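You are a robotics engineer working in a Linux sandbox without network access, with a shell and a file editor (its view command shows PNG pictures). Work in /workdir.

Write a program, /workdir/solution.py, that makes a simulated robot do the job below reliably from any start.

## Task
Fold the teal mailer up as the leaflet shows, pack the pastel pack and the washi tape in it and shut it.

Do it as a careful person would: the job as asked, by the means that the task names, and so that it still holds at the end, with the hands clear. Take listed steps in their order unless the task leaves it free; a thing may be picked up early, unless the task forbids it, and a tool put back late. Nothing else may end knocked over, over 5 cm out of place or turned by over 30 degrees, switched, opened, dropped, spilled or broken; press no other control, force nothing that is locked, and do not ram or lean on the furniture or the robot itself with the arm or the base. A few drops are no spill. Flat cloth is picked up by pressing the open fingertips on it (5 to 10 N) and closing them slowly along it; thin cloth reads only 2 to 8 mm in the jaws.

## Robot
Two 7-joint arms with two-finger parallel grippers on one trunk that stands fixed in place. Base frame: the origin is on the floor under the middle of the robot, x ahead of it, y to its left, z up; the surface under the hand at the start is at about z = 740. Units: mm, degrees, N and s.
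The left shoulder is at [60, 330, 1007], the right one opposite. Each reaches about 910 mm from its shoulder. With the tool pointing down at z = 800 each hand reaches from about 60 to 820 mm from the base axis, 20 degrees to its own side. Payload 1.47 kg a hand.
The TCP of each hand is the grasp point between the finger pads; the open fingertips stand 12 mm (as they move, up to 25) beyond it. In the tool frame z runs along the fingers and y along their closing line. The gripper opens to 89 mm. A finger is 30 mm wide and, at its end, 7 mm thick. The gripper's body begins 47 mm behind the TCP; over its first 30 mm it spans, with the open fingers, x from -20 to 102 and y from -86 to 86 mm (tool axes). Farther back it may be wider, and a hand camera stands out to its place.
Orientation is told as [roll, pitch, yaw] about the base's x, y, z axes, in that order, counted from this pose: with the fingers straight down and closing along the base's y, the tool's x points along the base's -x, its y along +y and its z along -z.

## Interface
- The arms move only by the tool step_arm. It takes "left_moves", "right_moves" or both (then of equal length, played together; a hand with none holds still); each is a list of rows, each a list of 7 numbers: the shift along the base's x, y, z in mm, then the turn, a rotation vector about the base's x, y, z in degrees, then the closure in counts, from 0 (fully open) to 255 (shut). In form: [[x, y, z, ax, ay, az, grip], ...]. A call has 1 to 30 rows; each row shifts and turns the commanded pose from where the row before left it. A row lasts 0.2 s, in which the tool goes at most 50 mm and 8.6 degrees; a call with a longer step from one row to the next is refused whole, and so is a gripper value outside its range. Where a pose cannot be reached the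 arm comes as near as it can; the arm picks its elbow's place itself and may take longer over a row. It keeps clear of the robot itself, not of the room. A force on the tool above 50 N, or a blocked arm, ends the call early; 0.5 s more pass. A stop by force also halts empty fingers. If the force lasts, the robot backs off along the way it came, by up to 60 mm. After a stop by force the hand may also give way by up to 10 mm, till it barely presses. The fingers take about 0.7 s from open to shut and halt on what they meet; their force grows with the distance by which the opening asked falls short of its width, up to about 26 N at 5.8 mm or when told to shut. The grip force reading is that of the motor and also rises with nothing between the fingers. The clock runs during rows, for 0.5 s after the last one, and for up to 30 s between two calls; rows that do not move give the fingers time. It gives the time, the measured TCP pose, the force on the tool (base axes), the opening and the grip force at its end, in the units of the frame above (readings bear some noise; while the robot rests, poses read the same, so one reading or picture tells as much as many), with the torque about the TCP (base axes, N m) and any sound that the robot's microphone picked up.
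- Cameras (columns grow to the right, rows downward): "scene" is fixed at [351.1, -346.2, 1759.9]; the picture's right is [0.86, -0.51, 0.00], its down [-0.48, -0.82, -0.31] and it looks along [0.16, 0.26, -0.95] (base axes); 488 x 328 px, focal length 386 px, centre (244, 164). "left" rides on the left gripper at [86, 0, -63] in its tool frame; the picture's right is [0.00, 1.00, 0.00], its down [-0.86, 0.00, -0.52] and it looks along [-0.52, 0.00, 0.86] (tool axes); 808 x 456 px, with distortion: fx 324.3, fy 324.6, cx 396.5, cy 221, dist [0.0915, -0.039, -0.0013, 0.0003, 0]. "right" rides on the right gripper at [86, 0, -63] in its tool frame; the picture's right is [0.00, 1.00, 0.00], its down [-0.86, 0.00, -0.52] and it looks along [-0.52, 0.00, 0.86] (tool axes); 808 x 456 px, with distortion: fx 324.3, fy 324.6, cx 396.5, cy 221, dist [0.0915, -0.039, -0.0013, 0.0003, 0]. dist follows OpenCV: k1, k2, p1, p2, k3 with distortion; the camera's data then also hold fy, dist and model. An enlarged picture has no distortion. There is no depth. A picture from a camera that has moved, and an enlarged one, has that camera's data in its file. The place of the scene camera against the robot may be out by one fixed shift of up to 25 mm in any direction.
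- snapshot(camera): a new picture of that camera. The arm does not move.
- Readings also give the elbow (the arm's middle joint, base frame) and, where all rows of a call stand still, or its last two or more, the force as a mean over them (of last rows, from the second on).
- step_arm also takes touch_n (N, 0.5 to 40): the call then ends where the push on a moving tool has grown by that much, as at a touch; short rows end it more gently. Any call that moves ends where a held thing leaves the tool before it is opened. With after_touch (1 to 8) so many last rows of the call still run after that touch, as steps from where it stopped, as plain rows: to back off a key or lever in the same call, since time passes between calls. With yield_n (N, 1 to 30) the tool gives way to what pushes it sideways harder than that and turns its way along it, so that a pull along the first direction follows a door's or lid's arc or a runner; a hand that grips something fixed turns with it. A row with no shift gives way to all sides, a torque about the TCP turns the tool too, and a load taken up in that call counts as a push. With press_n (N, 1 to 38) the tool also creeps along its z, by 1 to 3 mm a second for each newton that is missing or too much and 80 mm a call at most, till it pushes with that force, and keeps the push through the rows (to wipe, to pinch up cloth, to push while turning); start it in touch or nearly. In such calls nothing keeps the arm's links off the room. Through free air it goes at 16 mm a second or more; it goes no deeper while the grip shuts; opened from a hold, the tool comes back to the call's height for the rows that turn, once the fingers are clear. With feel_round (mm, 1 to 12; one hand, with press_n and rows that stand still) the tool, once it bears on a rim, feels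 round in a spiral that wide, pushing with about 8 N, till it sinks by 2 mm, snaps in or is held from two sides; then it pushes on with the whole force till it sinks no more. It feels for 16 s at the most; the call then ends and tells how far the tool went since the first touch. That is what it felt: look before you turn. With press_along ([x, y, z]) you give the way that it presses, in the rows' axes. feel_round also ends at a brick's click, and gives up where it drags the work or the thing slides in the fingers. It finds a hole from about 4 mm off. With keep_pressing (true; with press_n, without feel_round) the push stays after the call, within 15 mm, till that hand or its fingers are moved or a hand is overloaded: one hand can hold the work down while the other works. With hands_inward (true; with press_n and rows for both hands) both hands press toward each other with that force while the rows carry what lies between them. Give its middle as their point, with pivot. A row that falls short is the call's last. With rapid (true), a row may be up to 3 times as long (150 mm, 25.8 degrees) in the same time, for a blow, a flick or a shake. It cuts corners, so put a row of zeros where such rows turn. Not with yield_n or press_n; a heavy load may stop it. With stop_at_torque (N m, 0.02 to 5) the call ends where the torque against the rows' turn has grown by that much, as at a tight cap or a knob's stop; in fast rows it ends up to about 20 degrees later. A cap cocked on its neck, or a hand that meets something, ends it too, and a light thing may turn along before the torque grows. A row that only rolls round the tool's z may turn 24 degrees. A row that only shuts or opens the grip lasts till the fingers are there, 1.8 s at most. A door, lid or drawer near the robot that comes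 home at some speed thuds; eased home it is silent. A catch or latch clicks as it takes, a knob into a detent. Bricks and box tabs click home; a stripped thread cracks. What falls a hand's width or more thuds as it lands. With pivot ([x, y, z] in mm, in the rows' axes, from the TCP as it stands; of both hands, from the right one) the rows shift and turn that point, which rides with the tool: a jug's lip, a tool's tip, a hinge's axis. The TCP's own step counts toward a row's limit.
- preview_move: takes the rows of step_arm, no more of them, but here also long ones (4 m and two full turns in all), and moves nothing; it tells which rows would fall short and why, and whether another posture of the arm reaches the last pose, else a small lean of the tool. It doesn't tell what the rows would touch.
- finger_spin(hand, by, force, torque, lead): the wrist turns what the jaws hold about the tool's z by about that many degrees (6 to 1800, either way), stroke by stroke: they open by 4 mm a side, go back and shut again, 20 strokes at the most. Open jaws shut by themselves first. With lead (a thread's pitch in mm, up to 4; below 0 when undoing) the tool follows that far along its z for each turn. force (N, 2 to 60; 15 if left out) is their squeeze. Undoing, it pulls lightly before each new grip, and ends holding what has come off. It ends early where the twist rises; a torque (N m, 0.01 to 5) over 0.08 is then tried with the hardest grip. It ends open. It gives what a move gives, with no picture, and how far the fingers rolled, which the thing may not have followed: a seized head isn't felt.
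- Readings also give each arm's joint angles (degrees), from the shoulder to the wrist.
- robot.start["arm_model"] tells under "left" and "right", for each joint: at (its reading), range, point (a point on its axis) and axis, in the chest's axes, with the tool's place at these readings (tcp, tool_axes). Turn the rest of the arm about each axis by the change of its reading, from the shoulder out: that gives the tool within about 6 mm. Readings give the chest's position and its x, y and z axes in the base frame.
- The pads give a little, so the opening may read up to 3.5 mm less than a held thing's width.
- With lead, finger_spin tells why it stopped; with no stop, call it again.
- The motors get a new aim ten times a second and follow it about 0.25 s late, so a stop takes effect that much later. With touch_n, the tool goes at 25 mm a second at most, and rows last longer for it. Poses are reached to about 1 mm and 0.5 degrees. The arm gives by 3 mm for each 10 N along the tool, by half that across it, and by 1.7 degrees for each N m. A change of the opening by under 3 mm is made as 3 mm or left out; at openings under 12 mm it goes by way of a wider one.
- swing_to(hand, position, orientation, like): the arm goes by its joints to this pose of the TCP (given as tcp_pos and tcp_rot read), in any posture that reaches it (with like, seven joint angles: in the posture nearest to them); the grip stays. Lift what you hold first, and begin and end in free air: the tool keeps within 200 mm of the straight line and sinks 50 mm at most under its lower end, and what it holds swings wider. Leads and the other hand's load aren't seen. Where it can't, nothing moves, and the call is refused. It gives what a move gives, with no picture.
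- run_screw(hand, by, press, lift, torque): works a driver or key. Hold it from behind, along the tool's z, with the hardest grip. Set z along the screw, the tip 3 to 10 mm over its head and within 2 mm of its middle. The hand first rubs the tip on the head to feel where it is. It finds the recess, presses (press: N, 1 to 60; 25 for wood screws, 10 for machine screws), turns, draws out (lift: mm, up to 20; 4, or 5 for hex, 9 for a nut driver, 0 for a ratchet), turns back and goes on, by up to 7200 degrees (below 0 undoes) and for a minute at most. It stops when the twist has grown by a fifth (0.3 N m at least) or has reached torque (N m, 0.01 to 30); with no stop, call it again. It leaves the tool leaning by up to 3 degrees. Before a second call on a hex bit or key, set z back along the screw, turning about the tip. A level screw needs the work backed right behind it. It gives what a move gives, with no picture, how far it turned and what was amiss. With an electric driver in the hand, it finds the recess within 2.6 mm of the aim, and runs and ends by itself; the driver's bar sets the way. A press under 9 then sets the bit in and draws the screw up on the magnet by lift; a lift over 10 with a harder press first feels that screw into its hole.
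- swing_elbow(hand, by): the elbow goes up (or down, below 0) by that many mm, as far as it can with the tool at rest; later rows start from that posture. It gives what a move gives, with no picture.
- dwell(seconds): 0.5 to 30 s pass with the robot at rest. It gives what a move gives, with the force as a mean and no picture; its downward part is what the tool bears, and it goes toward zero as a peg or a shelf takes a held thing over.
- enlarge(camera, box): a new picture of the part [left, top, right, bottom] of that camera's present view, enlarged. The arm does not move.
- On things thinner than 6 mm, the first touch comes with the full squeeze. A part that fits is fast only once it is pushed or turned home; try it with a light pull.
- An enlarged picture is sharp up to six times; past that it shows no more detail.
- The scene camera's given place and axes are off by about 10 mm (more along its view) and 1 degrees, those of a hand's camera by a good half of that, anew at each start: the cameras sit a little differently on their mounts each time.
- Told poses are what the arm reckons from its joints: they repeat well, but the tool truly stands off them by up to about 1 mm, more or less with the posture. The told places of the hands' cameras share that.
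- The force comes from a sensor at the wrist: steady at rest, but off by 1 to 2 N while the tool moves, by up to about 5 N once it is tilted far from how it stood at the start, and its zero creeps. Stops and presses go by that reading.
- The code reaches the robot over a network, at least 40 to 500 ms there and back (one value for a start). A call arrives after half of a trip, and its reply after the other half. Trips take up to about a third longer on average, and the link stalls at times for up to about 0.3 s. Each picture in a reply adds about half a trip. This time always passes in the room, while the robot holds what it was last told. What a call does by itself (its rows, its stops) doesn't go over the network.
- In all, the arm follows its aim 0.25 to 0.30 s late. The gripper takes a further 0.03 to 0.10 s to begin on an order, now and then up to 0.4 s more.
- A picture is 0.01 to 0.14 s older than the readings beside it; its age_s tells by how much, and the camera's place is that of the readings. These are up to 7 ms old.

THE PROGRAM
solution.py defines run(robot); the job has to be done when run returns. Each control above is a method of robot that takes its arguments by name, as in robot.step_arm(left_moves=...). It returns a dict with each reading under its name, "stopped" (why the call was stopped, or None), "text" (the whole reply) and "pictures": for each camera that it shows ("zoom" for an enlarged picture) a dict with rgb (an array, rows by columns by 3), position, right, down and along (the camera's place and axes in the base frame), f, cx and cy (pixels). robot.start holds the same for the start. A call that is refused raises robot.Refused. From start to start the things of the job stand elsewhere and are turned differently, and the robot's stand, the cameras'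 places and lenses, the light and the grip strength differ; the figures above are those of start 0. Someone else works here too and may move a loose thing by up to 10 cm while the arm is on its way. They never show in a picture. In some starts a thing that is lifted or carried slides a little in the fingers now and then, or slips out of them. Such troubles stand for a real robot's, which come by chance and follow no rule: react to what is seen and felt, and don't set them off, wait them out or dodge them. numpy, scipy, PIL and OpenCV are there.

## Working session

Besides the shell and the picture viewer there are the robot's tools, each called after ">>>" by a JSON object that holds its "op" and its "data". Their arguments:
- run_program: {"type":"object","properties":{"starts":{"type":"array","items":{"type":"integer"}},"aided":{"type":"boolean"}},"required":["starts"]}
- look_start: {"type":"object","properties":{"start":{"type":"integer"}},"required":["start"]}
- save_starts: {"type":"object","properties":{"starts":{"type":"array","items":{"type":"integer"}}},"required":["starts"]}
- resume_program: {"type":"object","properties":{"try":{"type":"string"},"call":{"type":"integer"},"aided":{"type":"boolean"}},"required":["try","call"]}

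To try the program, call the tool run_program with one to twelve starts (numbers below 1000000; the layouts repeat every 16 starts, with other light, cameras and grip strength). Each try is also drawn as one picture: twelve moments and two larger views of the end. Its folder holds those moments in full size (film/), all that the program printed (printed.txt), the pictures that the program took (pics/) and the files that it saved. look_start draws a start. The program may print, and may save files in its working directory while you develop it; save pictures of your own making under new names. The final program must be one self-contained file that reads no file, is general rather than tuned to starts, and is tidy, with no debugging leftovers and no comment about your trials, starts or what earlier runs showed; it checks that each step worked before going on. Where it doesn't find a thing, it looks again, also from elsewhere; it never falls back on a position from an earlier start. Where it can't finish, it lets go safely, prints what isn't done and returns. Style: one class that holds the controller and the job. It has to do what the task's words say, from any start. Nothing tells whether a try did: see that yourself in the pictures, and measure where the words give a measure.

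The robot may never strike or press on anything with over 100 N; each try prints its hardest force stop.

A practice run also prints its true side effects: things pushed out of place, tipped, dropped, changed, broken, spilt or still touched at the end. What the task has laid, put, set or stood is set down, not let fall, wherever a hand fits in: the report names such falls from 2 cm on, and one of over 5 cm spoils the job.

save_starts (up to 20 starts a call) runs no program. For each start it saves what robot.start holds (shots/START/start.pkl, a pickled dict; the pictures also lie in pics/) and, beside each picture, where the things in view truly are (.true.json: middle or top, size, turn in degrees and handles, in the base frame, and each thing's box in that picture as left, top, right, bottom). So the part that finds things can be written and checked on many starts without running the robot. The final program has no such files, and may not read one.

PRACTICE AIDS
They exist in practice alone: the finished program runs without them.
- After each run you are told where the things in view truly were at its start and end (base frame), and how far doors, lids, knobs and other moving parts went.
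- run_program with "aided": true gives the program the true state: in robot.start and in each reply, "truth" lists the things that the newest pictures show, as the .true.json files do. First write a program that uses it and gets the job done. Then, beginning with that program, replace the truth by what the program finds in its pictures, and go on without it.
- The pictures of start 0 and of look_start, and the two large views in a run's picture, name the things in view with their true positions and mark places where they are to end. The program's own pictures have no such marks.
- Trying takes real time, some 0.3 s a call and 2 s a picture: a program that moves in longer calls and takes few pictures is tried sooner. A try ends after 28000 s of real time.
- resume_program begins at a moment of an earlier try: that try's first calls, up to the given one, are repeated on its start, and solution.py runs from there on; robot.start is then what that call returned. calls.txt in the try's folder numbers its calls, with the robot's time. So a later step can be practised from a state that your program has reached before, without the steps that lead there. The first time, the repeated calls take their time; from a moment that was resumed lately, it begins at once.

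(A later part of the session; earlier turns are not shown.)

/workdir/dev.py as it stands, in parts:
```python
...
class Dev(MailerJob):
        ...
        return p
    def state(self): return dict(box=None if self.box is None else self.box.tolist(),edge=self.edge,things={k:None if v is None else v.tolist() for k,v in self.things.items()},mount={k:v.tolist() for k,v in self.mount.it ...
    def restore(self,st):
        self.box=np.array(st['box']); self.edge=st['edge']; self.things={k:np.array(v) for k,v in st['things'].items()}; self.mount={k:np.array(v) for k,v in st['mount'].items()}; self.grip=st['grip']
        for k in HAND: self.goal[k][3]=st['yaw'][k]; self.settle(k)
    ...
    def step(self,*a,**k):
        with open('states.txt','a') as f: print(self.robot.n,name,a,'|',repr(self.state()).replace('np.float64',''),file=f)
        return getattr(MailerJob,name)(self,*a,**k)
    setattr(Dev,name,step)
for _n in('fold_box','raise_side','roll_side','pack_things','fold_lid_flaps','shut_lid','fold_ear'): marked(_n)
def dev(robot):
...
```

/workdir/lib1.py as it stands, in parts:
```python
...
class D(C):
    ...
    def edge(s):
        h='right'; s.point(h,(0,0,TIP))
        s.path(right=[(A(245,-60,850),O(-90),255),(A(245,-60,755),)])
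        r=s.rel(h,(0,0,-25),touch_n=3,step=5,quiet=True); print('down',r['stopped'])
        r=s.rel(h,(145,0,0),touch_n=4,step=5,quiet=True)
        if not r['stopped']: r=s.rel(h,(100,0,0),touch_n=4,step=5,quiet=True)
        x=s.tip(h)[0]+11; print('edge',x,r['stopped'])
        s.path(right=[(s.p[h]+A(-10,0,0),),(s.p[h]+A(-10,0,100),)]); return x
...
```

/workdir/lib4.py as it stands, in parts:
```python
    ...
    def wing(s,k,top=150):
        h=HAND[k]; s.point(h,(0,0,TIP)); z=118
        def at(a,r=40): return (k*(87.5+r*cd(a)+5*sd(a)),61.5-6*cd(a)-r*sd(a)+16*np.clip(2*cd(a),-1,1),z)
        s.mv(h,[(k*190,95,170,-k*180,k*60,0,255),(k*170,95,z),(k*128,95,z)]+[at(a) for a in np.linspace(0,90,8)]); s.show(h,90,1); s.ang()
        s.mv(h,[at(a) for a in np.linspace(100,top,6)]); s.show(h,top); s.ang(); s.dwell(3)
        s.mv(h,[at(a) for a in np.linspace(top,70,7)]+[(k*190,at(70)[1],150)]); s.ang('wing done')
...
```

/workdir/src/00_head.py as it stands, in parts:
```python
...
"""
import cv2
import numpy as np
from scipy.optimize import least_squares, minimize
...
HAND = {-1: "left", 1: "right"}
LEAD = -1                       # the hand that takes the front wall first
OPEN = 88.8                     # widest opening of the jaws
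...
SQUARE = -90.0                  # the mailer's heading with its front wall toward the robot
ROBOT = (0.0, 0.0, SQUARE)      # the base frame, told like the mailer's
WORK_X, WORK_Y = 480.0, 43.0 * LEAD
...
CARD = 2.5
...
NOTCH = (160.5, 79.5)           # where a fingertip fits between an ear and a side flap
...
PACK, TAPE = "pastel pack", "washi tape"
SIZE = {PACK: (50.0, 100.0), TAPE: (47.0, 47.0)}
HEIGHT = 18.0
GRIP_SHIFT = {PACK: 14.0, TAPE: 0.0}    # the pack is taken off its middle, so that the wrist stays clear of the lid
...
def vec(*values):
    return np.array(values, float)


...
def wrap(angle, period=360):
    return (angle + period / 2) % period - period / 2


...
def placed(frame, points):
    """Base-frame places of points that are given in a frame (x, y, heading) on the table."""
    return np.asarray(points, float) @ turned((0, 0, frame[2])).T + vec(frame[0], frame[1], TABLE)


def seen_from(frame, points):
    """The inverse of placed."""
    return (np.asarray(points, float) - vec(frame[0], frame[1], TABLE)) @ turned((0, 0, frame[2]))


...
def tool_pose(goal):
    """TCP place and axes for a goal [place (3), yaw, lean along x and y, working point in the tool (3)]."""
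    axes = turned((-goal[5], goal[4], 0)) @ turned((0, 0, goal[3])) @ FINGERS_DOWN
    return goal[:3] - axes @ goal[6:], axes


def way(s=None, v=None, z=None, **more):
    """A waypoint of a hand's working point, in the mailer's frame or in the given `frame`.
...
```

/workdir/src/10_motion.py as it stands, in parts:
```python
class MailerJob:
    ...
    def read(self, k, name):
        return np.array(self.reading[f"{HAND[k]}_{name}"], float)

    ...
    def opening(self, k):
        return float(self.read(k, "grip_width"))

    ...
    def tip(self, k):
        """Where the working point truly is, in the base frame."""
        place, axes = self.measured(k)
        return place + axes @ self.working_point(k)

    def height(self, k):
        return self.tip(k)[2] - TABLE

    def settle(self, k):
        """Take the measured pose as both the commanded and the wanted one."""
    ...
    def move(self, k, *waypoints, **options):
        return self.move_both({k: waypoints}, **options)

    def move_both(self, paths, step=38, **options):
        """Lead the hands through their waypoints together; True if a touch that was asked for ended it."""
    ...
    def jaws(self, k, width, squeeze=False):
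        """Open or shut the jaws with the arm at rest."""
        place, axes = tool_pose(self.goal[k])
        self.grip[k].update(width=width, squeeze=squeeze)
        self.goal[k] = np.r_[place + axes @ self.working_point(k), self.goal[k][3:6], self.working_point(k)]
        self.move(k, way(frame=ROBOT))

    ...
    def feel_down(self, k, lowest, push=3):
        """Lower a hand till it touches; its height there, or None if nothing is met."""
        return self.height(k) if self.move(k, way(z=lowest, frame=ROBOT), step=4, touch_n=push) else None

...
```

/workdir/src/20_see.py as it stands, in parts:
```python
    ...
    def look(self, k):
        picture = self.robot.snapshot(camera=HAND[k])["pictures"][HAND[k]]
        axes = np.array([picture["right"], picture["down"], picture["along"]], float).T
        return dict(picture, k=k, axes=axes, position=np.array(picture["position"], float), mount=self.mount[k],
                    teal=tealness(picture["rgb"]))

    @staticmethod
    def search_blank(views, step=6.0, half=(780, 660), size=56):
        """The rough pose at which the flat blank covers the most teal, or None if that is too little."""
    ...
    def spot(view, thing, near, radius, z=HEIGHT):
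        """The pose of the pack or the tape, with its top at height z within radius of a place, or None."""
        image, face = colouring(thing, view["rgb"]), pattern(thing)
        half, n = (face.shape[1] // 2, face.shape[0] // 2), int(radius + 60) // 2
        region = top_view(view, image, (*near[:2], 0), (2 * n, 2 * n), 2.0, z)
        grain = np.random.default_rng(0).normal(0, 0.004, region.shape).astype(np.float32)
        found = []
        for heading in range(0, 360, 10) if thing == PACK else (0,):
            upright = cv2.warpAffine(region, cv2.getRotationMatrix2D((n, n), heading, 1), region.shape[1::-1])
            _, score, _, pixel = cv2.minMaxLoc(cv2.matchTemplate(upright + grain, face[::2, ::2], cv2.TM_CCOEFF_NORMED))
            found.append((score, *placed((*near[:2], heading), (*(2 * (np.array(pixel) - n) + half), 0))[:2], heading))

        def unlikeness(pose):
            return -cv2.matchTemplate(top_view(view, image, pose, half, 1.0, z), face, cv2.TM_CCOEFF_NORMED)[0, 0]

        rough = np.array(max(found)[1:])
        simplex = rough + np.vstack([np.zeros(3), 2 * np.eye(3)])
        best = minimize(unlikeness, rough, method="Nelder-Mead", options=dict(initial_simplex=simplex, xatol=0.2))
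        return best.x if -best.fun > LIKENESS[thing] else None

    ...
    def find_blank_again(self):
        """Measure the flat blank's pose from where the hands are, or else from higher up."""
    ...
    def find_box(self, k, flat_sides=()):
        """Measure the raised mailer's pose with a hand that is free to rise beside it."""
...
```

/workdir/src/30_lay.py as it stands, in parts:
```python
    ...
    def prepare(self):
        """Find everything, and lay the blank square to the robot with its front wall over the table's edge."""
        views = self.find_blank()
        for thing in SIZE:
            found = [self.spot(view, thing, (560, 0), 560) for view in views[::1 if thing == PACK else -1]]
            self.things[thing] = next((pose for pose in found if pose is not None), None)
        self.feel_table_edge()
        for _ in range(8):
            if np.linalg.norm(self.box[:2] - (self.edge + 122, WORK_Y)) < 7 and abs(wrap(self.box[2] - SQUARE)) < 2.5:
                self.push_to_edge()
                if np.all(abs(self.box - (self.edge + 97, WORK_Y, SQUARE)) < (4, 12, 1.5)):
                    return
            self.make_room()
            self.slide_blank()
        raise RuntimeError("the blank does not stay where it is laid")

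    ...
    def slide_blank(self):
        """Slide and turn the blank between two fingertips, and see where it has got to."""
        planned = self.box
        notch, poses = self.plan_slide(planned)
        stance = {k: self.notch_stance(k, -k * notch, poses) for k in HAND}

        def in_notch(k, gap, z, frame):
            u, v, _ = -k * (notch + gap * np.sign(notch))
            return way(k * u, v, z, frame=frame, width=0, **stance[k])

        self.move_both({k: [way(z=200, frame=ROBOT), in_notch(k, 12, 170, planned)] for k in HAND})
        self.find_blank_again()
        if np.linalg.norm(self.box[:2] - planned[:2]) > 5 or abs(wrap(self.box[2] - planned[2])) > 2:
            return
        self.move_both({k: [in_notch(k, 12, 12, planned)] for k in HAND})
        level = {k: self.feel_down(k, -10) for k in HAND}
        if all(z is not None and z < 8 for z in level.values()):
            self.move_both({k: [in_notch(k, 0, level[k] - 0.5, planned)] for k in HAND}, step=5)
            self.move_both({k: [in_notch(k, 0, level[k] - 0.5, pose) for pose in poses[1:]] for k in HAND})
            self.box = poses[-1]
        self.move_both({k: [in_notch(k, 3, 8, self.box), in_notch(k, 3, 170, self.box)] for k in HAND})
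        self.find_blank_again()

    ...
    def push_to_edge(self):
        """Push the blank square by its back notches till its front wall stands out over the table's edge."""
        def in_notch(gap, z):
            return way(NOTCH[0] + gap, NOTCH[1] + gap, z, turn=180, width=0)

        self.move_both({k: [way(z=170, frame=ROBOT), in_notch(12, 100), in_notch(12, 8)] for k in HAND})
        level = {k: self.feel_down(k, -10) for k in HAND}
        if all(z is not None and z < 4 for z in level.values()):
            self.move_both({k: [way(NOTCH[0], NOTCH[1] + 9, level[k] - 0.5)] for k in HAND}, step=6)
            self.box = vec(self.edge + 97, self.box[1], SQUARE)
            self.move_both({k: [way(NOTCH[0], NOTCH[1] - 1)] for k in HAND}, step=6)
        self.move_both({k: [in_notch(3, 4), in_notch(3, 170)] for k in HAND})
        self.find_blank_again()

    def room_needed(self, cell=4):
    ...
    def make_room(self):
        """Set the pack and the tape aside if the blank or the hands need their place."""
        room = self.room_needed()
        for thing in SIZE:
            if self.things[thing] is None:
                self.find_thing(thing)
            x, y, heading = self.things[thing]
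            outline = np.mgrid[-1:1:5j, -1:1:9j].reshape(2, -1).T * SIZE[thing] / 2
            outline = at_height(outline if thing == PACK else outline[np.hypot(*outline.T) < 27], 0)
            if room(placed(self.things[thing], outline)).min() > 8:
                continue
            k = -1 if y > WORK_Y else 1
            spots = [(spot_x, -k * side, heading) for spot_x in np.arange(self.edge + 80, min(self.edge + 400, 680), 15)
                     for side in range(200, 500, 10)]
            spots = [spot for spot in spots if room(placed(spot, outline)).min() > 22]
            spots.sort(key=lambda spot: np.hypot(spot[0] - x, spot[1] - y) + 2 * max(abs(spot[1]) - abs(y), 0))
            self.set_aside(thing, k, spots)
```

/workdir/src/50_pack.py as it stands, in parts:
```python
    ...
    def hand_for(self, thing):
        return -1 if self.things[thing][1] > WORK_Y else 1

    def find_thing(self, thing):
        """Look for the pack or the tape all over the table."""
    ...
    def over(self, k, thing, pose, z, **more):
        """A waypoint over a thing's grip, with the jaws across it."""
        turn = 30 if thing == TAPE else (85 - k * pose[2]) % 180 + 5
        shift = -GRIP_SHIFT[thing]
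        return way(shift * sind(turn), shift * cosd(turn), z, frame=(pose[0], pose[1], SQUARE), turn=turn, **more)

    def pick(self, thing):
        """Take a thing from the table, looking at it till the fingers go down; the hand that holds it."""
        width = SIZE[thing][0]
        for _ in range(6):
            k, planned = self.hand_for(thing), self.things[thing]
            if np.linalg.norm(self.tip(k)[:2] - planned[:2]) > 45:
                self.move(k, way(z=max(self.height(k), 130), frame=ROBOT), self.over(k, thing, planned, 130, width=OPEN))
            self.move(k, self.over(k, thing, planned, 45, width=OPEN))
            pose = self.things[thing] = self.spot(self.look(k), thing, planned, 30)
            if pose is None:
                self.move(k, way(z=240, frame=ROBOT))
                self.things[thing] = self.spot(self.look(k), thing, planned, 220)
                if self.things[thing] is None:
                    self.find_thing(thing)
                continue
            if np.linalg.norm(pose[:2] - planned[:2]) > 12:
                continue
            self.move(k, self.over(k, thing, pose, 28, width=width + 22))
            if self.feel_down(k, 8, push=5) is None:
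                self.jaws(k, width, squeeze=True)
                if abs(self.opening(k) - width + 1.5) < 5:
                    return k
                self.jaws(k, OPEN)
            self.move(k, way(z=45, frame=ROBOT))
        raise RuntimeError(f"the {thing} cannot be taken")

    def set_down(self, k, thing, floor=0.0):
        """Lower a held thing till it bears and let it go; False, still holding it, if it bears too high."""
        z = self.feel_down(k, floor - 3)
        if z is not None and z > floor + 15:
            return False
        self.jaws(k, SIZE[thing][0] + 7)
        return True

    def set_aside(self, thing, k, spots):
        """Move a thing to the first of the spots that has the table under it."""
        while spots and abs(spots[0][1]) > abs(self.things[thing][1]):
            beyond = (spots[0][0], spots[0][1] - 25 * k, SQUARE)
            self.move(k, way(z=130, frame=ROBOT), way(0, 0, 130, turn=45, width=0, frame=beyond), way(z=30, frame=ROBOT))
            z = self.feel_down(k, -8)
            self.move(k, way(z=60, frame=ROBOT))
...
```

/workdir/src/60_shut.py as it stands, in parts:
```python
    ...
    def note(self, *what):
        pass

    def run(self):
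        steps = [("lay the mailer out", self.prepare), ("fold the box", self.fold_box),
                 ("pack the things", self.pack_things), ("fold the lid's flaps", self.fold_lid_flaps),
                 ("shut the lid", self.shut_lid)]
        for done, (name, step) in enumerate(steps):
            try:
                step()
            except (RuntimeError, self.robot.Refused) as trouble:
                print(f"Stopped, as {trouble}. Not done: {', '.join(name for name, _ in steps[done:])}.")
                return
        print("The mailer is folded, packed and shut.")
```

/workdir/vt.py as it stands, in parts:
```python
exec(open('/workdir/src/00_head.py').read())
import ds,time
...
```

>>> {"op": "resume_program", "data": {"try": "050_start34", "call": 162, "aided": true}}

```text
start 34: the program ran to its end; ended at 352 s after 27 calls; force stops 0; side effects: swap pastels was dropped, not set down; pastel pack was let fall 8 cm into its place; picture: runs/055_start34/film.png
truly, at the start (base frame, mm): teal mailer middle [463.0, 90.0, 742.0], turned -70.0 degrees; pastel pack middle [485.0, 320.0, 749.0], turned -125.0 degrees; teal mailer inside top [467.0, 91.0, 743.0], turned -70.0 degrees; washi tape middle [495.0, -315.0, 749.0], turned -71.0 degrees; teal mailer left wall top middle [405.0, 244.0, 742.0], turned to 0.0 degrees (shut 90.0, open 0.0); teal mailer left outer wall middle [418.0, 212.0, 742.0], turned to -0.0 degrees (shut 90.0, open 0.0); teal mailer left inner wall middle [393.0, 277.0, 742.0], turned to 0.0 degrees (shut 90.0, open 0.0); teal mailer left back ear middle [506.0, 237.0, 742.0], turned to 0.0 degrees (shut 90.0, open 0.0); teal mailer left front ear middle [334.0, 173.0, 742.0], turned to -0.0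 degrees (shut 90.0, open 0.0); teal mailer left lid wing middle [598.0, 258.0, 742.0], turned to 0.0 degrees (shut 90.0, open 0.0); teal mailer back wall middle [550.0, 123.0, 742.0], turned to -0.0 degrees (shut 90.0, open 0.0); teal mailer right front ear middle [420.0, -57.0, 742.0], turned to -0.0 degrees (shut 90.0, open 0.0); teal mailer right inner wall middle [533.0, -97.0, 742.0], turned to 0.0 degrees (shut 90.0, open 0.0); teal mailer right wall top middle [521.0, -64.0, 742.0], turned to 0.0 degrees (shut 90.0, open 0.0); teal mailer right outer wall middle [508.0, -32.0, 742.0], turned to -0.0 degrees (shut 90.0, open 0.0); teal mailer front wall middle [376.0, 58.0, 742.0], turned to -0.0 degrees (shut 90.0, open 0.0)
truly, at the end (base frame, mm): teal mailer middle [485.0, -37.0, 741.0], turned -89.0 degrees; pastel pack middle [485.0, 11.0, 752.0], turned 94.0 degrees; teal mailer inside top [489.0, -36.0, 743.0], turned -89.0 degrees; washi tape middle [500.0, -341.0, 749.0], turned -72.0 degrees; teal mailer lid middle [546.0, -35.0, 864.0], turned to -0.3 degrees (shut 90.0, open 0.0); teal mailer left wall top middle [483.0, 59.0, 805.0], turned to 87.2 degrees (shut 90.0, open 0.0); teal mailer left lid wing middle [543.0, 75.0, 865.0], turned to 0.2 degrees (shut 90.0, open 0.0); teal mailer left inner wall middle [483.0, 55.0, 774.0], turned to 92.2 degrees (shut 90.0, open 0.0); teal mailer left outer wall middle [483.0, 62.0, 773.0], turned to 89.6 degrees (shut 90.0, open 0.0); teal mailer front wall middle [424.0, -38.0, 773.0], turned to 89.9 degrees (shut 90.0, open 0.0); teal mailer left back ear middle [517.0, 59.0, 771.0], turned to 89.5 degrees (shut 90.0, open 0.0); teal mailer tuck flap middle [545.0, -35.0, 952.0], turned to -0.0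 degrees (shut 90.0, open 0.0); teal mailer back wall middle [546.0, -35.0, 773.0], turned to 90.6 degrees (shut 90.0, open 0.0); teal mailer right wall top middle [487.0, -132.0, 805.0], turned to 87.1 degrees (shut 90.0, open 0.0); teal mailer right inner wall middle [487.0, -128.0, 774.0], turned to 92.3 degrees (shut 90.0, open 0.0); teal mailer right lid wing middle [548.0, -146.0, 865.0], turned to -0.2 degrees (shut 90.0, open 0.0)
truly, parts that move: teal mailer left wall top turns from 90 (shut) to 0 (open) degrees: 0 at the start, 0 to 99.4 on the way, 87.2 at the end; teal mailer left outer wall turns from 90 (shut) to 0 (open) degrees: -0 at the start, -2.1 to 90.5 on the way, 89.6 at the end; teal mailer left inner wall turns from 90 (shut) to 0 (open) degrees: 0 at the start, 0 to 107.4 on the way, 92.2 at the end; teal mailer left back ear turns from 90 (shut) to 0 (open) degrees: 0 at the start, 0 to 151.4 on the way, 89.5 at the end; teal mailer left front ear turns from 90 (shut) to 0 (open) degrees: -0 at the start, -0 to 155.4 on the way, 89.5 at the end; teal mailer left lid wing turns from 90 (shut) to 0 (open) degrees: 0 at the start, 0 to 0.3 on the way, 0.2 at the end; teal mailer back wall turns from 90 (shut) to 0 (open) degrees: -0 at the start, -0 to 132.2 on the way, 90.6 at the end; teal mailer right front ear turns from 90 (shut) to 0 (open) degrees: -0 at the start, -0 to 155.5 on the way, 89.5 at the end
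```

```bash
cd /workdir && cut -c1-220 runs/055_start34/log.txt
```

```text
163 t320  L 109,-11,91 F-0.6,0.2,-0.4 w50.0 q30,2,46,-146 | d-2,-2,-0 bw=91 fw=90 lbe=90 lfe=90 liw=92 low=90 lwt=87 rbe=90 rfe=90 riw=92 row=90 rwt=87 pack@-109,-0,97/180/0 tape@295,13,9/18/0
164 t321  L 40,-10,90 F-0.7,0.4,0.0 w50.0 q34,4,49,-139 | d-2,-2,-0 pack@-41,0,97/180/0
165 t322 jaws:308 L 40,-10,94 F-0.4,0.6,0.5 w70.0 q34,4,49,-139 | d-2,-2,-0 pack@-41,-1,12/180/0 #heard: thud
166 t323 wait:311 | d-2,-2,-0
167 t324  L 41,-10,101 F-0.4,0.6,0.7 w70.0 q34,4,50,-139 | d-2,-2,-0
168 t326 find_box:496 L 40,-36,280 F-0.4,0.3,1.3 w88.8 q34,6,75,-128 | d-2,-2,-0
   note fit [486.3 -46.8 -89.8] (53, np.int64(55), array([24., 29.])) err [ 2.3 -2.8  0.2]
   note pastel pack [-41.2   1.2   0. ]
170 t328  L 41,-5,31 F-0.7,0.6,0.3 w20.4 q35,3,42,-129 | d-3,-2,-0
171 t330 feel_down:315 L 41,-5,21 F-0.5,0.3,1.3 w20.4 q35,3,40,-129 | d-2,-2,-0
172 t331  L 41,-5,21 F0.1,-0.7,4.4 w20.0 q35,3,40,-129 | d-2,-2,-0
173 t332  L 11,-5,21 F2.4,-0.5,6.3 w20.8 q37,4,43,-126 | d1,-2,-0 pack@-39,-1,12/180/0
174 t334  L 10,-6,100 F-0.8,0.6,1.0 w20.4 q36,5,53,-126 | d1,-2,-0
175 t335  L 11,-6,30 F-0.4,0.2,0.3 w20.4 q35,5,44,-125 | d1,-2,-0
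176 t336 feel_down:315 L 10,-5,21 F-0.4,-0.2,1.2 w20.4 q35,5,42,-125 | d1,-2,-0
177 t337  L 10,-5,21 F0.6,-1.3,3.8 w20.4 q35,5,42,-125 | d1,-2,-0
178 t338  L 8,-6,21 F-1.2,-1.9,5.0 w20.0 q34,7,42,-134 | d1,-2,-0
179 t339  L 10,-5,99 F-0.6,0.2,0.4 w20.4 q32,9,52,-135 | d1,-2,-0
180 t341  L 9,-5,30 F-0.7,0.5,0.8 w20.4 q32,9,43,-133 | d1,-2,-0
181 t342 feel_down:315 L 9,-5,21 F-0.5,0.2,1.0 w20.4 q32,9,42,-133 | d1,-2,-0
182 t343  L 9,-5,21 F1.4,-2.1,7.3 w20.8 q32,9,42,-133 | d1,-2,-0
183 t345  L 50,-5,21 F-2.5,-1.3,6.7 w19.6 q30,8,39,-128 | d-11,-0,1 pack@-58,-0,12/-176/0
184 t346  L 53,-5,99 F-1.0,0.4,0.3 w19.6 q28,9,51,-130 | d-11,-0,1
185 t348  L 52,-5,29 F-0.8,0.4,0.1 w19.6 q28,9,41,-128 | d-11,-0,1
186 t349 feel_down:315 L 52,-6,21 F-0.3,0.3,0.7 w19.6 q28,9,40,-128 | d-11,-0,1
187 t350  L 51,-5,21 F0.2,-0.7,3.8 w20.0 q28,9,40,-128 | d-11,-0,1
188 t350  L 52,-8,21 F-1.0,2.3,3.2 w19.6 q29,9,39,-127 | d-10,-1,1
189 t352  L 52,-10,100 F-0.8,0.4,0.4 w19.6 q27,11,50,-128 | d-10,-1,1
```

View /workdir/runs/055_start34/film.png

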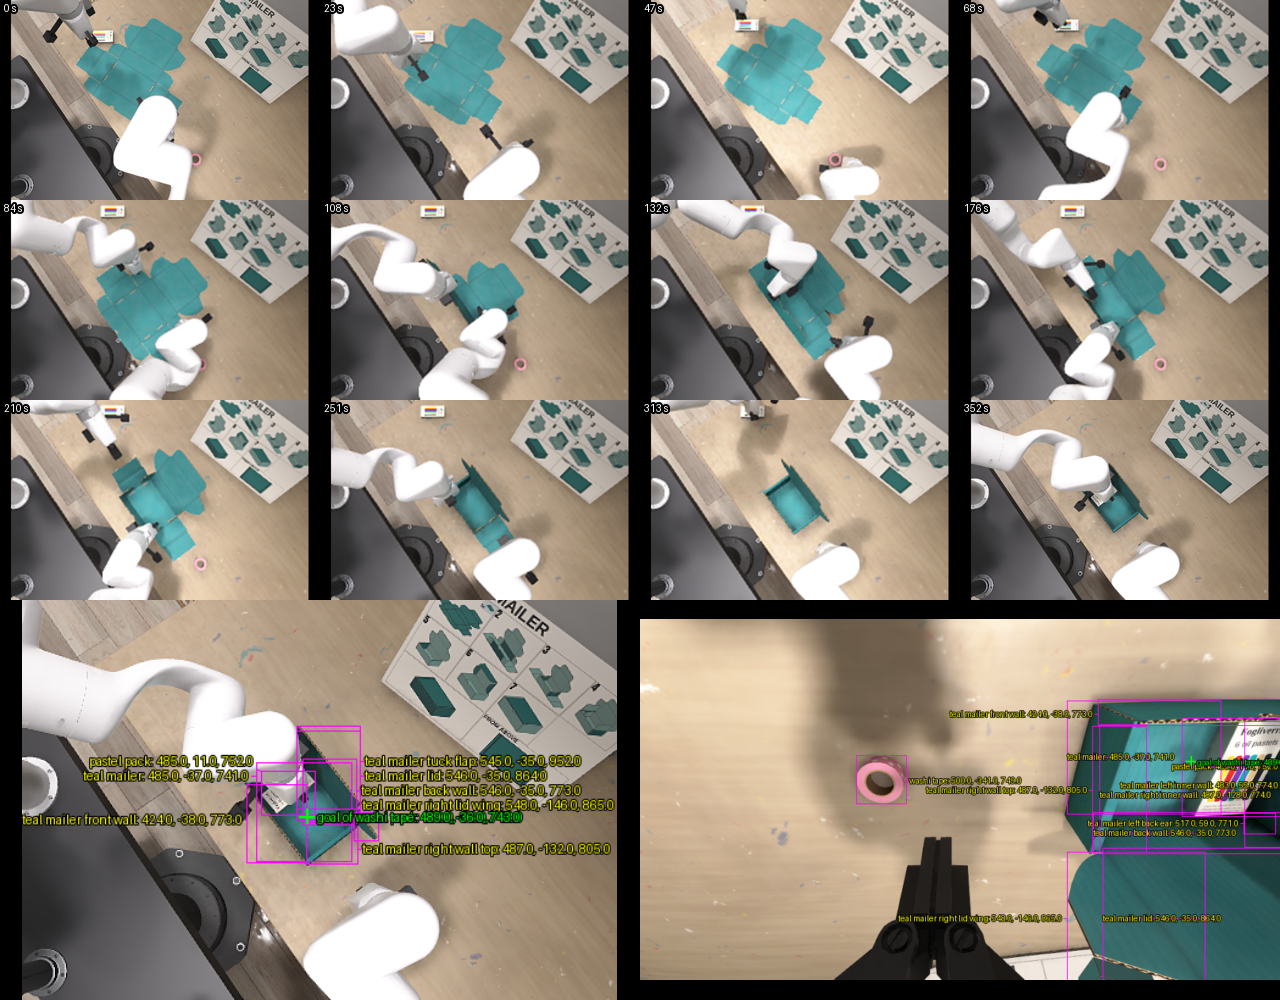

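```bash
cd /workdir && for r in 40 45; do echo == $r; tail -12 runs/050_start$r/log.txt | cut -c1-260; cat runs/050_start$r/printed.txt; done; echo == 37; tail -9 runs/050_start37/log.txt | cut -c1-300; ls runs/050_start37
```

```text
== 40
23 t56 jaws:308<set_down:850 L -348,166,4 F-0.4,0.0,0.1 w57.3 q29,-28,51,-45 | d1,2,-0
24 t58 set_aside:868<make_room:643 L -348,166,130 F-0.1,-0.0,-0.5 w57.3 q30,-31,65,-41 | d1,2,-0
25 t61 slide_blank:563<prepare:521 L -173,92,170 F-0.5,0.3,0.1 w0.0 q47,-31,71,-24 R -172,-91,170 F0.6,0.2,-0.3 w0.0 q33,-32,58,-141 | d1,2,-0
   note fit [ 581.3 -123.7   50.3] (137, np.int64(144), array([49., 88.])) err [ 0.3 -1.7  0.3]
28 t64 slide_blank:567<prepare:521 L -172,92,12 F-0.3,0.1,0.2 w0.0 q46,-26,51,-28 R -172,-92,12 F0.7,0.2,0.0 w0.0 q30,-28,35,-151 | d1,1,-0
29 t66 feel_down:315<slide_blank:568 L -172,91,-0 F0.1,0.2,0.5 w0.0 q45,-26,50,-28 | d1,1,-0
30 t68 feel_down:315<slide_blank:568 R -171,-93,-0 F0.1,0.1,0.9 w0.0 q28,-26,34,-152 | d1,1,-0
31 t70 slide_blank:570<prepare:521 L -161,79,-0 F0.0,-0.1,0.0 w0.0 q45,-25,51,-27 R -160,-80,-0 F0.7,-0.4,2.5 w0.0 q30,-26,34,-150 | d1,1,-0
32 t75 slide_blank:571<prepare:521 L -169,47,-0 F-0.7,1.7,3.0 w0.0 q36,-14,55,-70 R -158,194,-0 F0.0,1.2,2.3 w0.0 q61,-23,22,-54 | d4,123,-50
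33 t78 slide_blank:573<prepare:521 L -163,82,170 F0.1,0.0,0.8 w0.0 q35,-16,76,-69 R -165,-83,170 F0.0,0.5,0.3 w0.0 q62,-23,59,-43 | d-4,1,0
   note fit [488.4 -43.1   0.6] (138, np.int64(150), array([51., 87.])) err [-0.6 -1.1  0.6]
36 t81 slide_blank:563<prepare:521 L 3,108,183 F1.9,1.6,-0.7 w0.0 q48,-18,67,-52 R 8,-71,182 F-2.0,2.1,-2.1 w0.0 q59,-33,55,-73 | d1,1,-1 #stopped in row 8 (left hand): the force on the tool passed its limit at 63 N (the readings are from after the 
Stopped, as stopped in row 8 (left hand): the force on the tool passed its limit at 63 N (the readings are from after the stop) (hand on the other arm); the commanded pose is now the measured one. Not done: lay the mailer out, fold the box, pack the things, fold the lid's flaps, shut the lid.
== 45
   note fit [623.5 190.  157.1] (79, np.int64(108), array([22., 57.])) err [-5.5  2.   0.1]
28 t59 slide_blank:563<prepare:521 L -172,-92,171 F0.1,-0.1,0.1 w0.0 q27,-28,57,-113 R -173,91,171 F-2.4,1.3,0.1 w0.0 q53,-31,50,-21 | d-6,-0,-0
   note fit [623.6 190.1 157. ] (80, np.int64(108), array([23., 57.])) err [-5.4  2.1  0. ]
31 t62 slide_blank:567<prepare:521 L -173,-92,13 F-0.0,-0.1,0.3 w0.0 q23,-24,31,-123 R -172,91,12 F-2.2,1.3,0.3 w0.0 q53,-32,37,-13 | d-6,-0,-0
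32 t63 feel_down:315<slide_blank:568 L -172,-92,-0 F0.3,0.3,0.7 w0.0 q24,-25,30,-125 | d-6,-0,-0
33 t65 feel_down:315<slide_blank:568 R -173,92,6 F-2.1,1.5,1.4 w0.0 q53,-32,36,-13 | d-7,-1,-0
34 t66 slide_blank:570<prepare:521 L -161,-79,0 F0.1,-0.1,-0.1 w0.0 q26,-24,30,-123 R -161,79,6 F-2.7,2.8,2.2 w0.0 q53,-31,40,-13 | d-2,-2,1
35 t74 slide_blank:571<prepare:521 L -162,231,-0 F0.1,-0.0,0.2 w0.0 q60,-17,28,-56 R -195,261,5 F-1.6,0.3,2.0 w0.0 q46,-34,-9,-27 | d-15,247,21
36 t74 slide_blank:571<prepare:521 L -163,236,-0 F-0.2,-0.4,0.2 w0.0 q61,-17,28,-54 R -196,260,5 F-1.5,2.7,3.0 w0.0 q45,-33,-10,-28 | d-16,249,22
37 t76 slide_blank:573<prepare:521 L -164,-83,171 F0.2,-0.4,0.4 w0.0 q61,-18,56,-46 R -163,83,169 F-1.0,2.0,-0.1 w0.0 q34,-18,11,-41 | d1,2,-1
   note fit [535.6 -44.5 178.9] (82, np.int64(114), array([24., 58.])) err [-5.4  0.5 -0.1]
40 t79 slide_blank:563<prepare:521 L -15,-65,185 F-1.5,0.7,-0.9 w0.0 q58,-25,55,-66 R -17,106,181 F-1.9,0.4,-0.1 w0.0 q32,-9,41,-51 | d-5,0,0 #stopped in row 7 (left hand): the force on the tool passed its limit at 58 N (the readings are from after the 
Stopped, as stopped in row 7 (left hand): the force on the tool passed its limit at 58 N (the readings are from after the stop) (hand on the other arm); the commanded pose is now the measured one. Not done: lay the mailer out, fold the box, pack the things, fold the lid's flaps, shut the lid.
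== 37
141 t285 find_box:496<pack_things:873 L 40,-34,280 F0.1,-0.1,-0.1 w88.8 q58,-18,75,-131 | d2,-0,0
   note fit [487.8 -46.4 -90.3] (54, np.int64(54), array([24., 30.])) err [ 1.8  0.6 -0.3]
143 t287 retire:897<pack_things:874 L 260,-30,280 F0.1,-0.3,-0.6 w88.8 q50,-30,73,-147 | d1,-2,0
144 t290 pick:825<put_in:900 L 395,20,130 F-0.0,-0.1,-0.1 w88.8 q34,-36,48,-89 | d1,-2,0
145 t292 pick:826<put_in:900 L 394,21,44 F0.2,-0.2,-0.1 w88.8 q33,-35,36,-98 | d1,-2,0
147 t294 pick:836<put_in:900 L 394,19,28 F-0.1,-0.1,-0.1 w72.0 q32,-33,34,-99 | d1,-2,0
148 t295 feel_down:315<pick:837 L 394,18,7 F0.1,-0.3,-0.3 w72.0 q30,-31,31,-101 | d1,-2,0
149 t297 jaws:308<pick:838 L 393,18,3 F-0.1,-0.3,-0.4 w50.0 q30,-31,31,-102 | d1,-2,0
150 t302 put_in:903<pack_things:875 L 201,-9,86 F0.2,-0.3,-0.2 w0.0 q34,-12,43,-159 | d1,-2,0 pack@-226,2,9/-179/0 #stopped in row 20 (left hand): the held thing left the tool; the commanded pose is now the measured one
calls.txt
film
film.png
fit115.pkl
fit142.pkl
log.txt
pics
printed.txt
solution.py
states.txt
```

```bash
cd /workdir && python - <<'EOF'
import re
def sub(f,a,b):
    s=open(f).read(); assert s.count(a)==1,(f,a,s.count(a)); open(f,'w').write(s.replace(a,b))
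f='src/30_lay.py'
sub(f,'''        self.move_both({k: [way(z=200, frame=ROBOT), in_notch(k, 12, 170, planned)] for k in HAND})
        self.find_blank_again()
''','''        def approach(k):
            """The hands pass each other well apart, each on its own side of the blank."""
            wide = 200 - k * planned[1]
            short = max(wide + k * placed(planned, -k * notch)[1], 0)
            return [way(z=200, frame=ROBOT), way(max(-k * self.tip(k)[1], wide), frame=ROBOT),
                    in_notch(k, 12, 200, planned - (0, k * short, 0)), in_notch(k, 12, 170, planned)]

        self.move_both({k: approach(k) for k in HAND})
        self.find_blank_again()
''')
sub(f,'''            if np.linalg.norm(self.box[:2] - (self.edge + 122, WORK_Y)) < 7 and abs(wrap(self.box[2] - SQUARE)) < 2.5:
                self.push_to_edge()
                if np.all(abs(self.box - (self.edge + 97, WORK_Y, SQUARE)) < (4, 12, 1.5)):
                    return
''','''            if np.all(abs(self.box - (self.edge + 122, WORK_Y, SQUARE)) < (10, 10, 3)) and self.push_to_edge():
                return
''')
sub(f,'''        """Push the blank square by its back notches till its front wall stands out over the table's edge."""
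''','''        """Push the blank square by its back notches till its front wall overhangs the table; True if it lies so."""
''')
sub(f,'''        if all(z is not None and z < 4 for z in level.values()):
            self.move_both({k: [way(NOTCH[0], NOTCH[1] + 9, level[k] - 0.5)] for k in HAND}, step=6)
            self.box = vec(self.edge + 97, self.box[1], SQUARE)
            self.move_both({k: [way(NOTCH[0], NOTCH[1] - 1)] for k in HAND}, step=6)
        self.move_both({k: [in_notch(3, 4), in_notch(3, 170)] for k in HAND})
        self.find_blank_again()
''','''        wanted = vec(self.edge + 97, self.box[1], SQUARE)
        if all(z is not None and z < 4 for z in level.values()):
            self.move_both({k: [way(NOTCH[0], NOTCH[1] + 9, level[k] - 0.5)] for k in HAND}, step=6)
            self.box = wanted
            self.move_both({k: [way(NOTCH[0], NOTCH[1] - 1)] for k in HAND}, step=6)
        self.move_both({k: [in_notch(3, 4), in_notch(3, 170)] for k in HAND})
        self.find_blank_again()
        if np.any(abs(self.box - wanted) > (7, 6, 1.5)):
            return False
        self.box = vec(wanted[0], self.box[1], SQUARE)
        return True
''')
sub(f,'''            self.set_aside(thing, k, spots)
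''','''            self.attempt(self.set_aside, thing, k, spots)
''')

f='src/10_motion.py'
sub(f,'''    @staticmethod
    def check(''','''    def let_go(self):
        """Put down what is carried, open the jaws, and draw each hand back along its fingers and up to its side."""
        for k in HAND:
            self.settle(k)
        for k in HAND:
            with suppress(RuntimeError, self.robot.Refused):
                if self.grip[k]["squeeze"] and self.opening(k) > 30:
                    self.feel_down(k, -3)
            with suppress(RuntimeError, self.robot.Refused):
                self.jaws(k, min(self.opening(k) + 10, OPEN))
                u, v, z = seen_from(ROBOT, self.goal[k][:3] - 70 * tool_pose(self.goal[k])[1][:, 2])
                if z < 280:
                    self.move(k, way(k * u, v, z, frame=ROBOT), way(z=280, out=0, ahead=0, frame=ROBOT))
                self.move(k, way(260, 430, 280, frame=ROBOT))

    def attempt(self, step, *arguments, tries=3):
        """Do a step that looks for itself where things are; where it fails, let go and begin it again."""
        for _ in range(tries - 1):
            try:
                return step(*arguments)
            except RuntimeError as trouble:
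                print(f"Trying again, as {trouble}.")
                self.let_go()
        return step(*arguments)

    @staticmethod
    def check(''')
sub('src/00_head.py','''import cv2
''','''from contextlib import suppress

import cv2
''')

f='src/50_pack.py'
s=open(f).read()
i=s.index('    def pick(self')
s=s[:i]+'''    def pick(self, thing):
        """Take a thing from the table, looking at it till the fingers go down; the hand that holds it."""
        width = SIZE[thing][0]
        for _ in range(6):
            if self.things[thing] is None:
                self.find_thing(thing)
            k, planned = self.hand_for(thing), self.things[thing]
            if np.linalg.norm(self.tip(k)[:2] - planned[:2]) > 45:
                self.move(k, way(z=max(self.height(k), 130), frame=ROBOT), self.over(k, thing, planned, 130, width=OPEN))
            self.move(k, self.over(k, thing, planned, 45, width=OPEN))
            pose = self.things[thing] = self.spot(self.look(k), thing, planned, 30)
            if pose is None:
                self.move(k, way(z=240, frame=ROBOT))
                self.things[thing] = self.spot(self.look(k), thing, planned, 220)
            if pose is None or np.linalg.norm(pose[:2] - planned[:2]) > 12:
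                continue
            self.move(k, self.over(k, thing, pose, 28, width=width + 22))
            if self.feel_down(k, 8, push=5) is None:
                self.jaws(k, width, squeeze=True)
                if abs(self.opening(k) - width + 1.5) < 5:
                    self.things[thing] = None
                    return k, pose
                self.jaws(k, OPEN)
            self.move(k, way(z=45, frame=ROBOT))
        raise RuntimeError(f"the {thing} cannot be taken")

    def set_down(self, k, thing, floor=0.0):
        """Lower a held thing till it bears and let it go; False, still holding it, if it bears too high."""
        z = self.feel_down(k, floor - 3)
        if z is not None and z > floor + 15:
            return False
        self.jaws(k, SIZE[thing][0] + 7)
        return True

    def set_aside(self, thing, k, spots):
        """Move a thing to the first of the spots that has the table under it."""
        while spots and (self.things[thing] is None or abs(spots[0][1]) > abs(self.things[thing][1])):
            beyond = (spots[0][0], spots[0][1] - 25 * k, SQUARE)
            self.move(k, way(z=130, frame=ROBOT), way(0, 0, 130, turn=45, width=0, frame=beyond), way(z=30, frame=ROBOT))
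            z = self.feel_down(k, -8)
            self.move(k, way(z=60, frame=ROBOT))
            if z is not None and z > -4:
                break
            spots = [spot for spot in spots if abs(spot[1]) < abs(spots[0][1]) - 15]
        self.check(spots, f"there is no room for the {thing}")
        k, pose = self.pick(thing)
        spot = vec(*spots[0][:2], pose[2])
        self.move(k, way(z=16, frame=ROBOT), self.over(k, thing, spot, 16), step=20)
        self.check(self.set_down(k, thing), f"the {thing} cannot be set down")
        self.move(k, way(z=130, frame=ROBOT))
        self.things[thing] = spot

    def pack_things(self):
        """The pack goes in near the middle, where the hand fits, and is pushed aside to make room for the tape."""
        k = LEAD
        for _ in range(7):
            view = self.find_box(k)
            pack, tape = (self.packed(thing, view) for thing in SIZE)
            if pack is not None and tape is None and abs(pack[0]) < 43:
                self.push_pack(k, pack[0])
                continue
            self.move(k, way(260, -30))
            if pack is None:
                k = self.put_in(PACK, -13 * np.sign(WORK_Y) * -1, 4)
            elif tape is None:
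                k = self.put_in(TAPE, -17 * np.sign(pack[0]), -10)
            else:
                return
        raise RuntimeError("the pack and the tape are not both seen in the mailer")

    def packed(self, thing, view):
        """Where a thing lies on the floor of the box, in the mailer's frame, or None."""
        pose = self.spot(view, thing, self.box, 100, CARD + HEIGHT)
        where = None if pose is None else vec(*seen_from(self.box, (*pose[:2], 0))[:2], wrap(pose[2] - self.box[2], 180))
        self.note(thing, where)
        return where if where is not None and abs(where[0]) < 80 and abs(where[1]) < 50 else None

    def push_pack(self, k, u):
        """Push the pack from u toward the nearer side wall, leaving room there for the lid's wing."""
        side = k * np.sign(u)
        self.move(k, way(k * u - 42 * side, -10, 100, turn=0, width=0), way(z=30))
        if self.feel_down(k, 8, push=4) is None:
            self.move(k, way(14 * side), step=8)
            self.move(k, way(6 * side))
        self.move(k, way(z=100))

    def put_in(self, thing, u, v):
        """Carry a thing low over the table, lift it over a side wall and set it down inside; the hand that did."""
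        k, _ = self.pick(thing)
        hand_v = v - GRIP_SHIFT[thing]
        aside = max(k * seen_from(self.box, self.tip(k))[0], 275)
        self.move(k, way(z=16, frame=ROBOT), way(aside), way(275, hand_v, turn=0), way(245), way(235, hand_v, 84),
                  way(k * u), step=25)
        held = self.spot(self.look(k), thing, self.tip(k), 30, self.height(k) + HEIGHT - 3)
        self.note("held", None if held is None else (seen_from(self.box, (*held[:2], 0))[:2] - (u, v), wrap(held[2] - self.box[2], 180)))
        if not self.set_down(k, thing, CARD):
            self.move(k, way(z=100), way(275), way(z=30))
            raise RuntimeError(f"the {thing} does not go in")
        self.move(k, way(z=100))
        return k

'''
s=s.replace("-13 * np.sign(WORK_Y) * -1","13 * LEAD")
open(f,'w').write(s)

f='src/60_shut.py'
sub(f,'''("pack the things", self.pack_things)''','''("pack the things", lambda: self.attempt(self.pack_things, tries=5))''')
sub(f,'''                print(f"Stopped, as''','''                self.let_go()
                print(f"Stopped, as''')
sub('src/20_see.py','''        return best.x if -best.fun''','''        self.note("likeness", thing, round(-best.fun, 2))
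        return best.x if -best.fun''')
sub('src/20_see.py','''    @staticmethod
    def spot(view,''','''    def spot(self, view,''')
sub('dev.py',"'fold_ear')","'fold_ear','put_in','push_pack')")
sub('dev.py',"self.things={k:np.array(v) for","self.things={k:None if v is None else np.array(v) for")
sub('dev.py',"    def state(self)","""    def let_go(self):
        self.note('LET GO',sys.exc_info()[1]); super().let_go()
    def state(self)""")
EOF
./build.sh dev
```

```text
1099 solution.py
```

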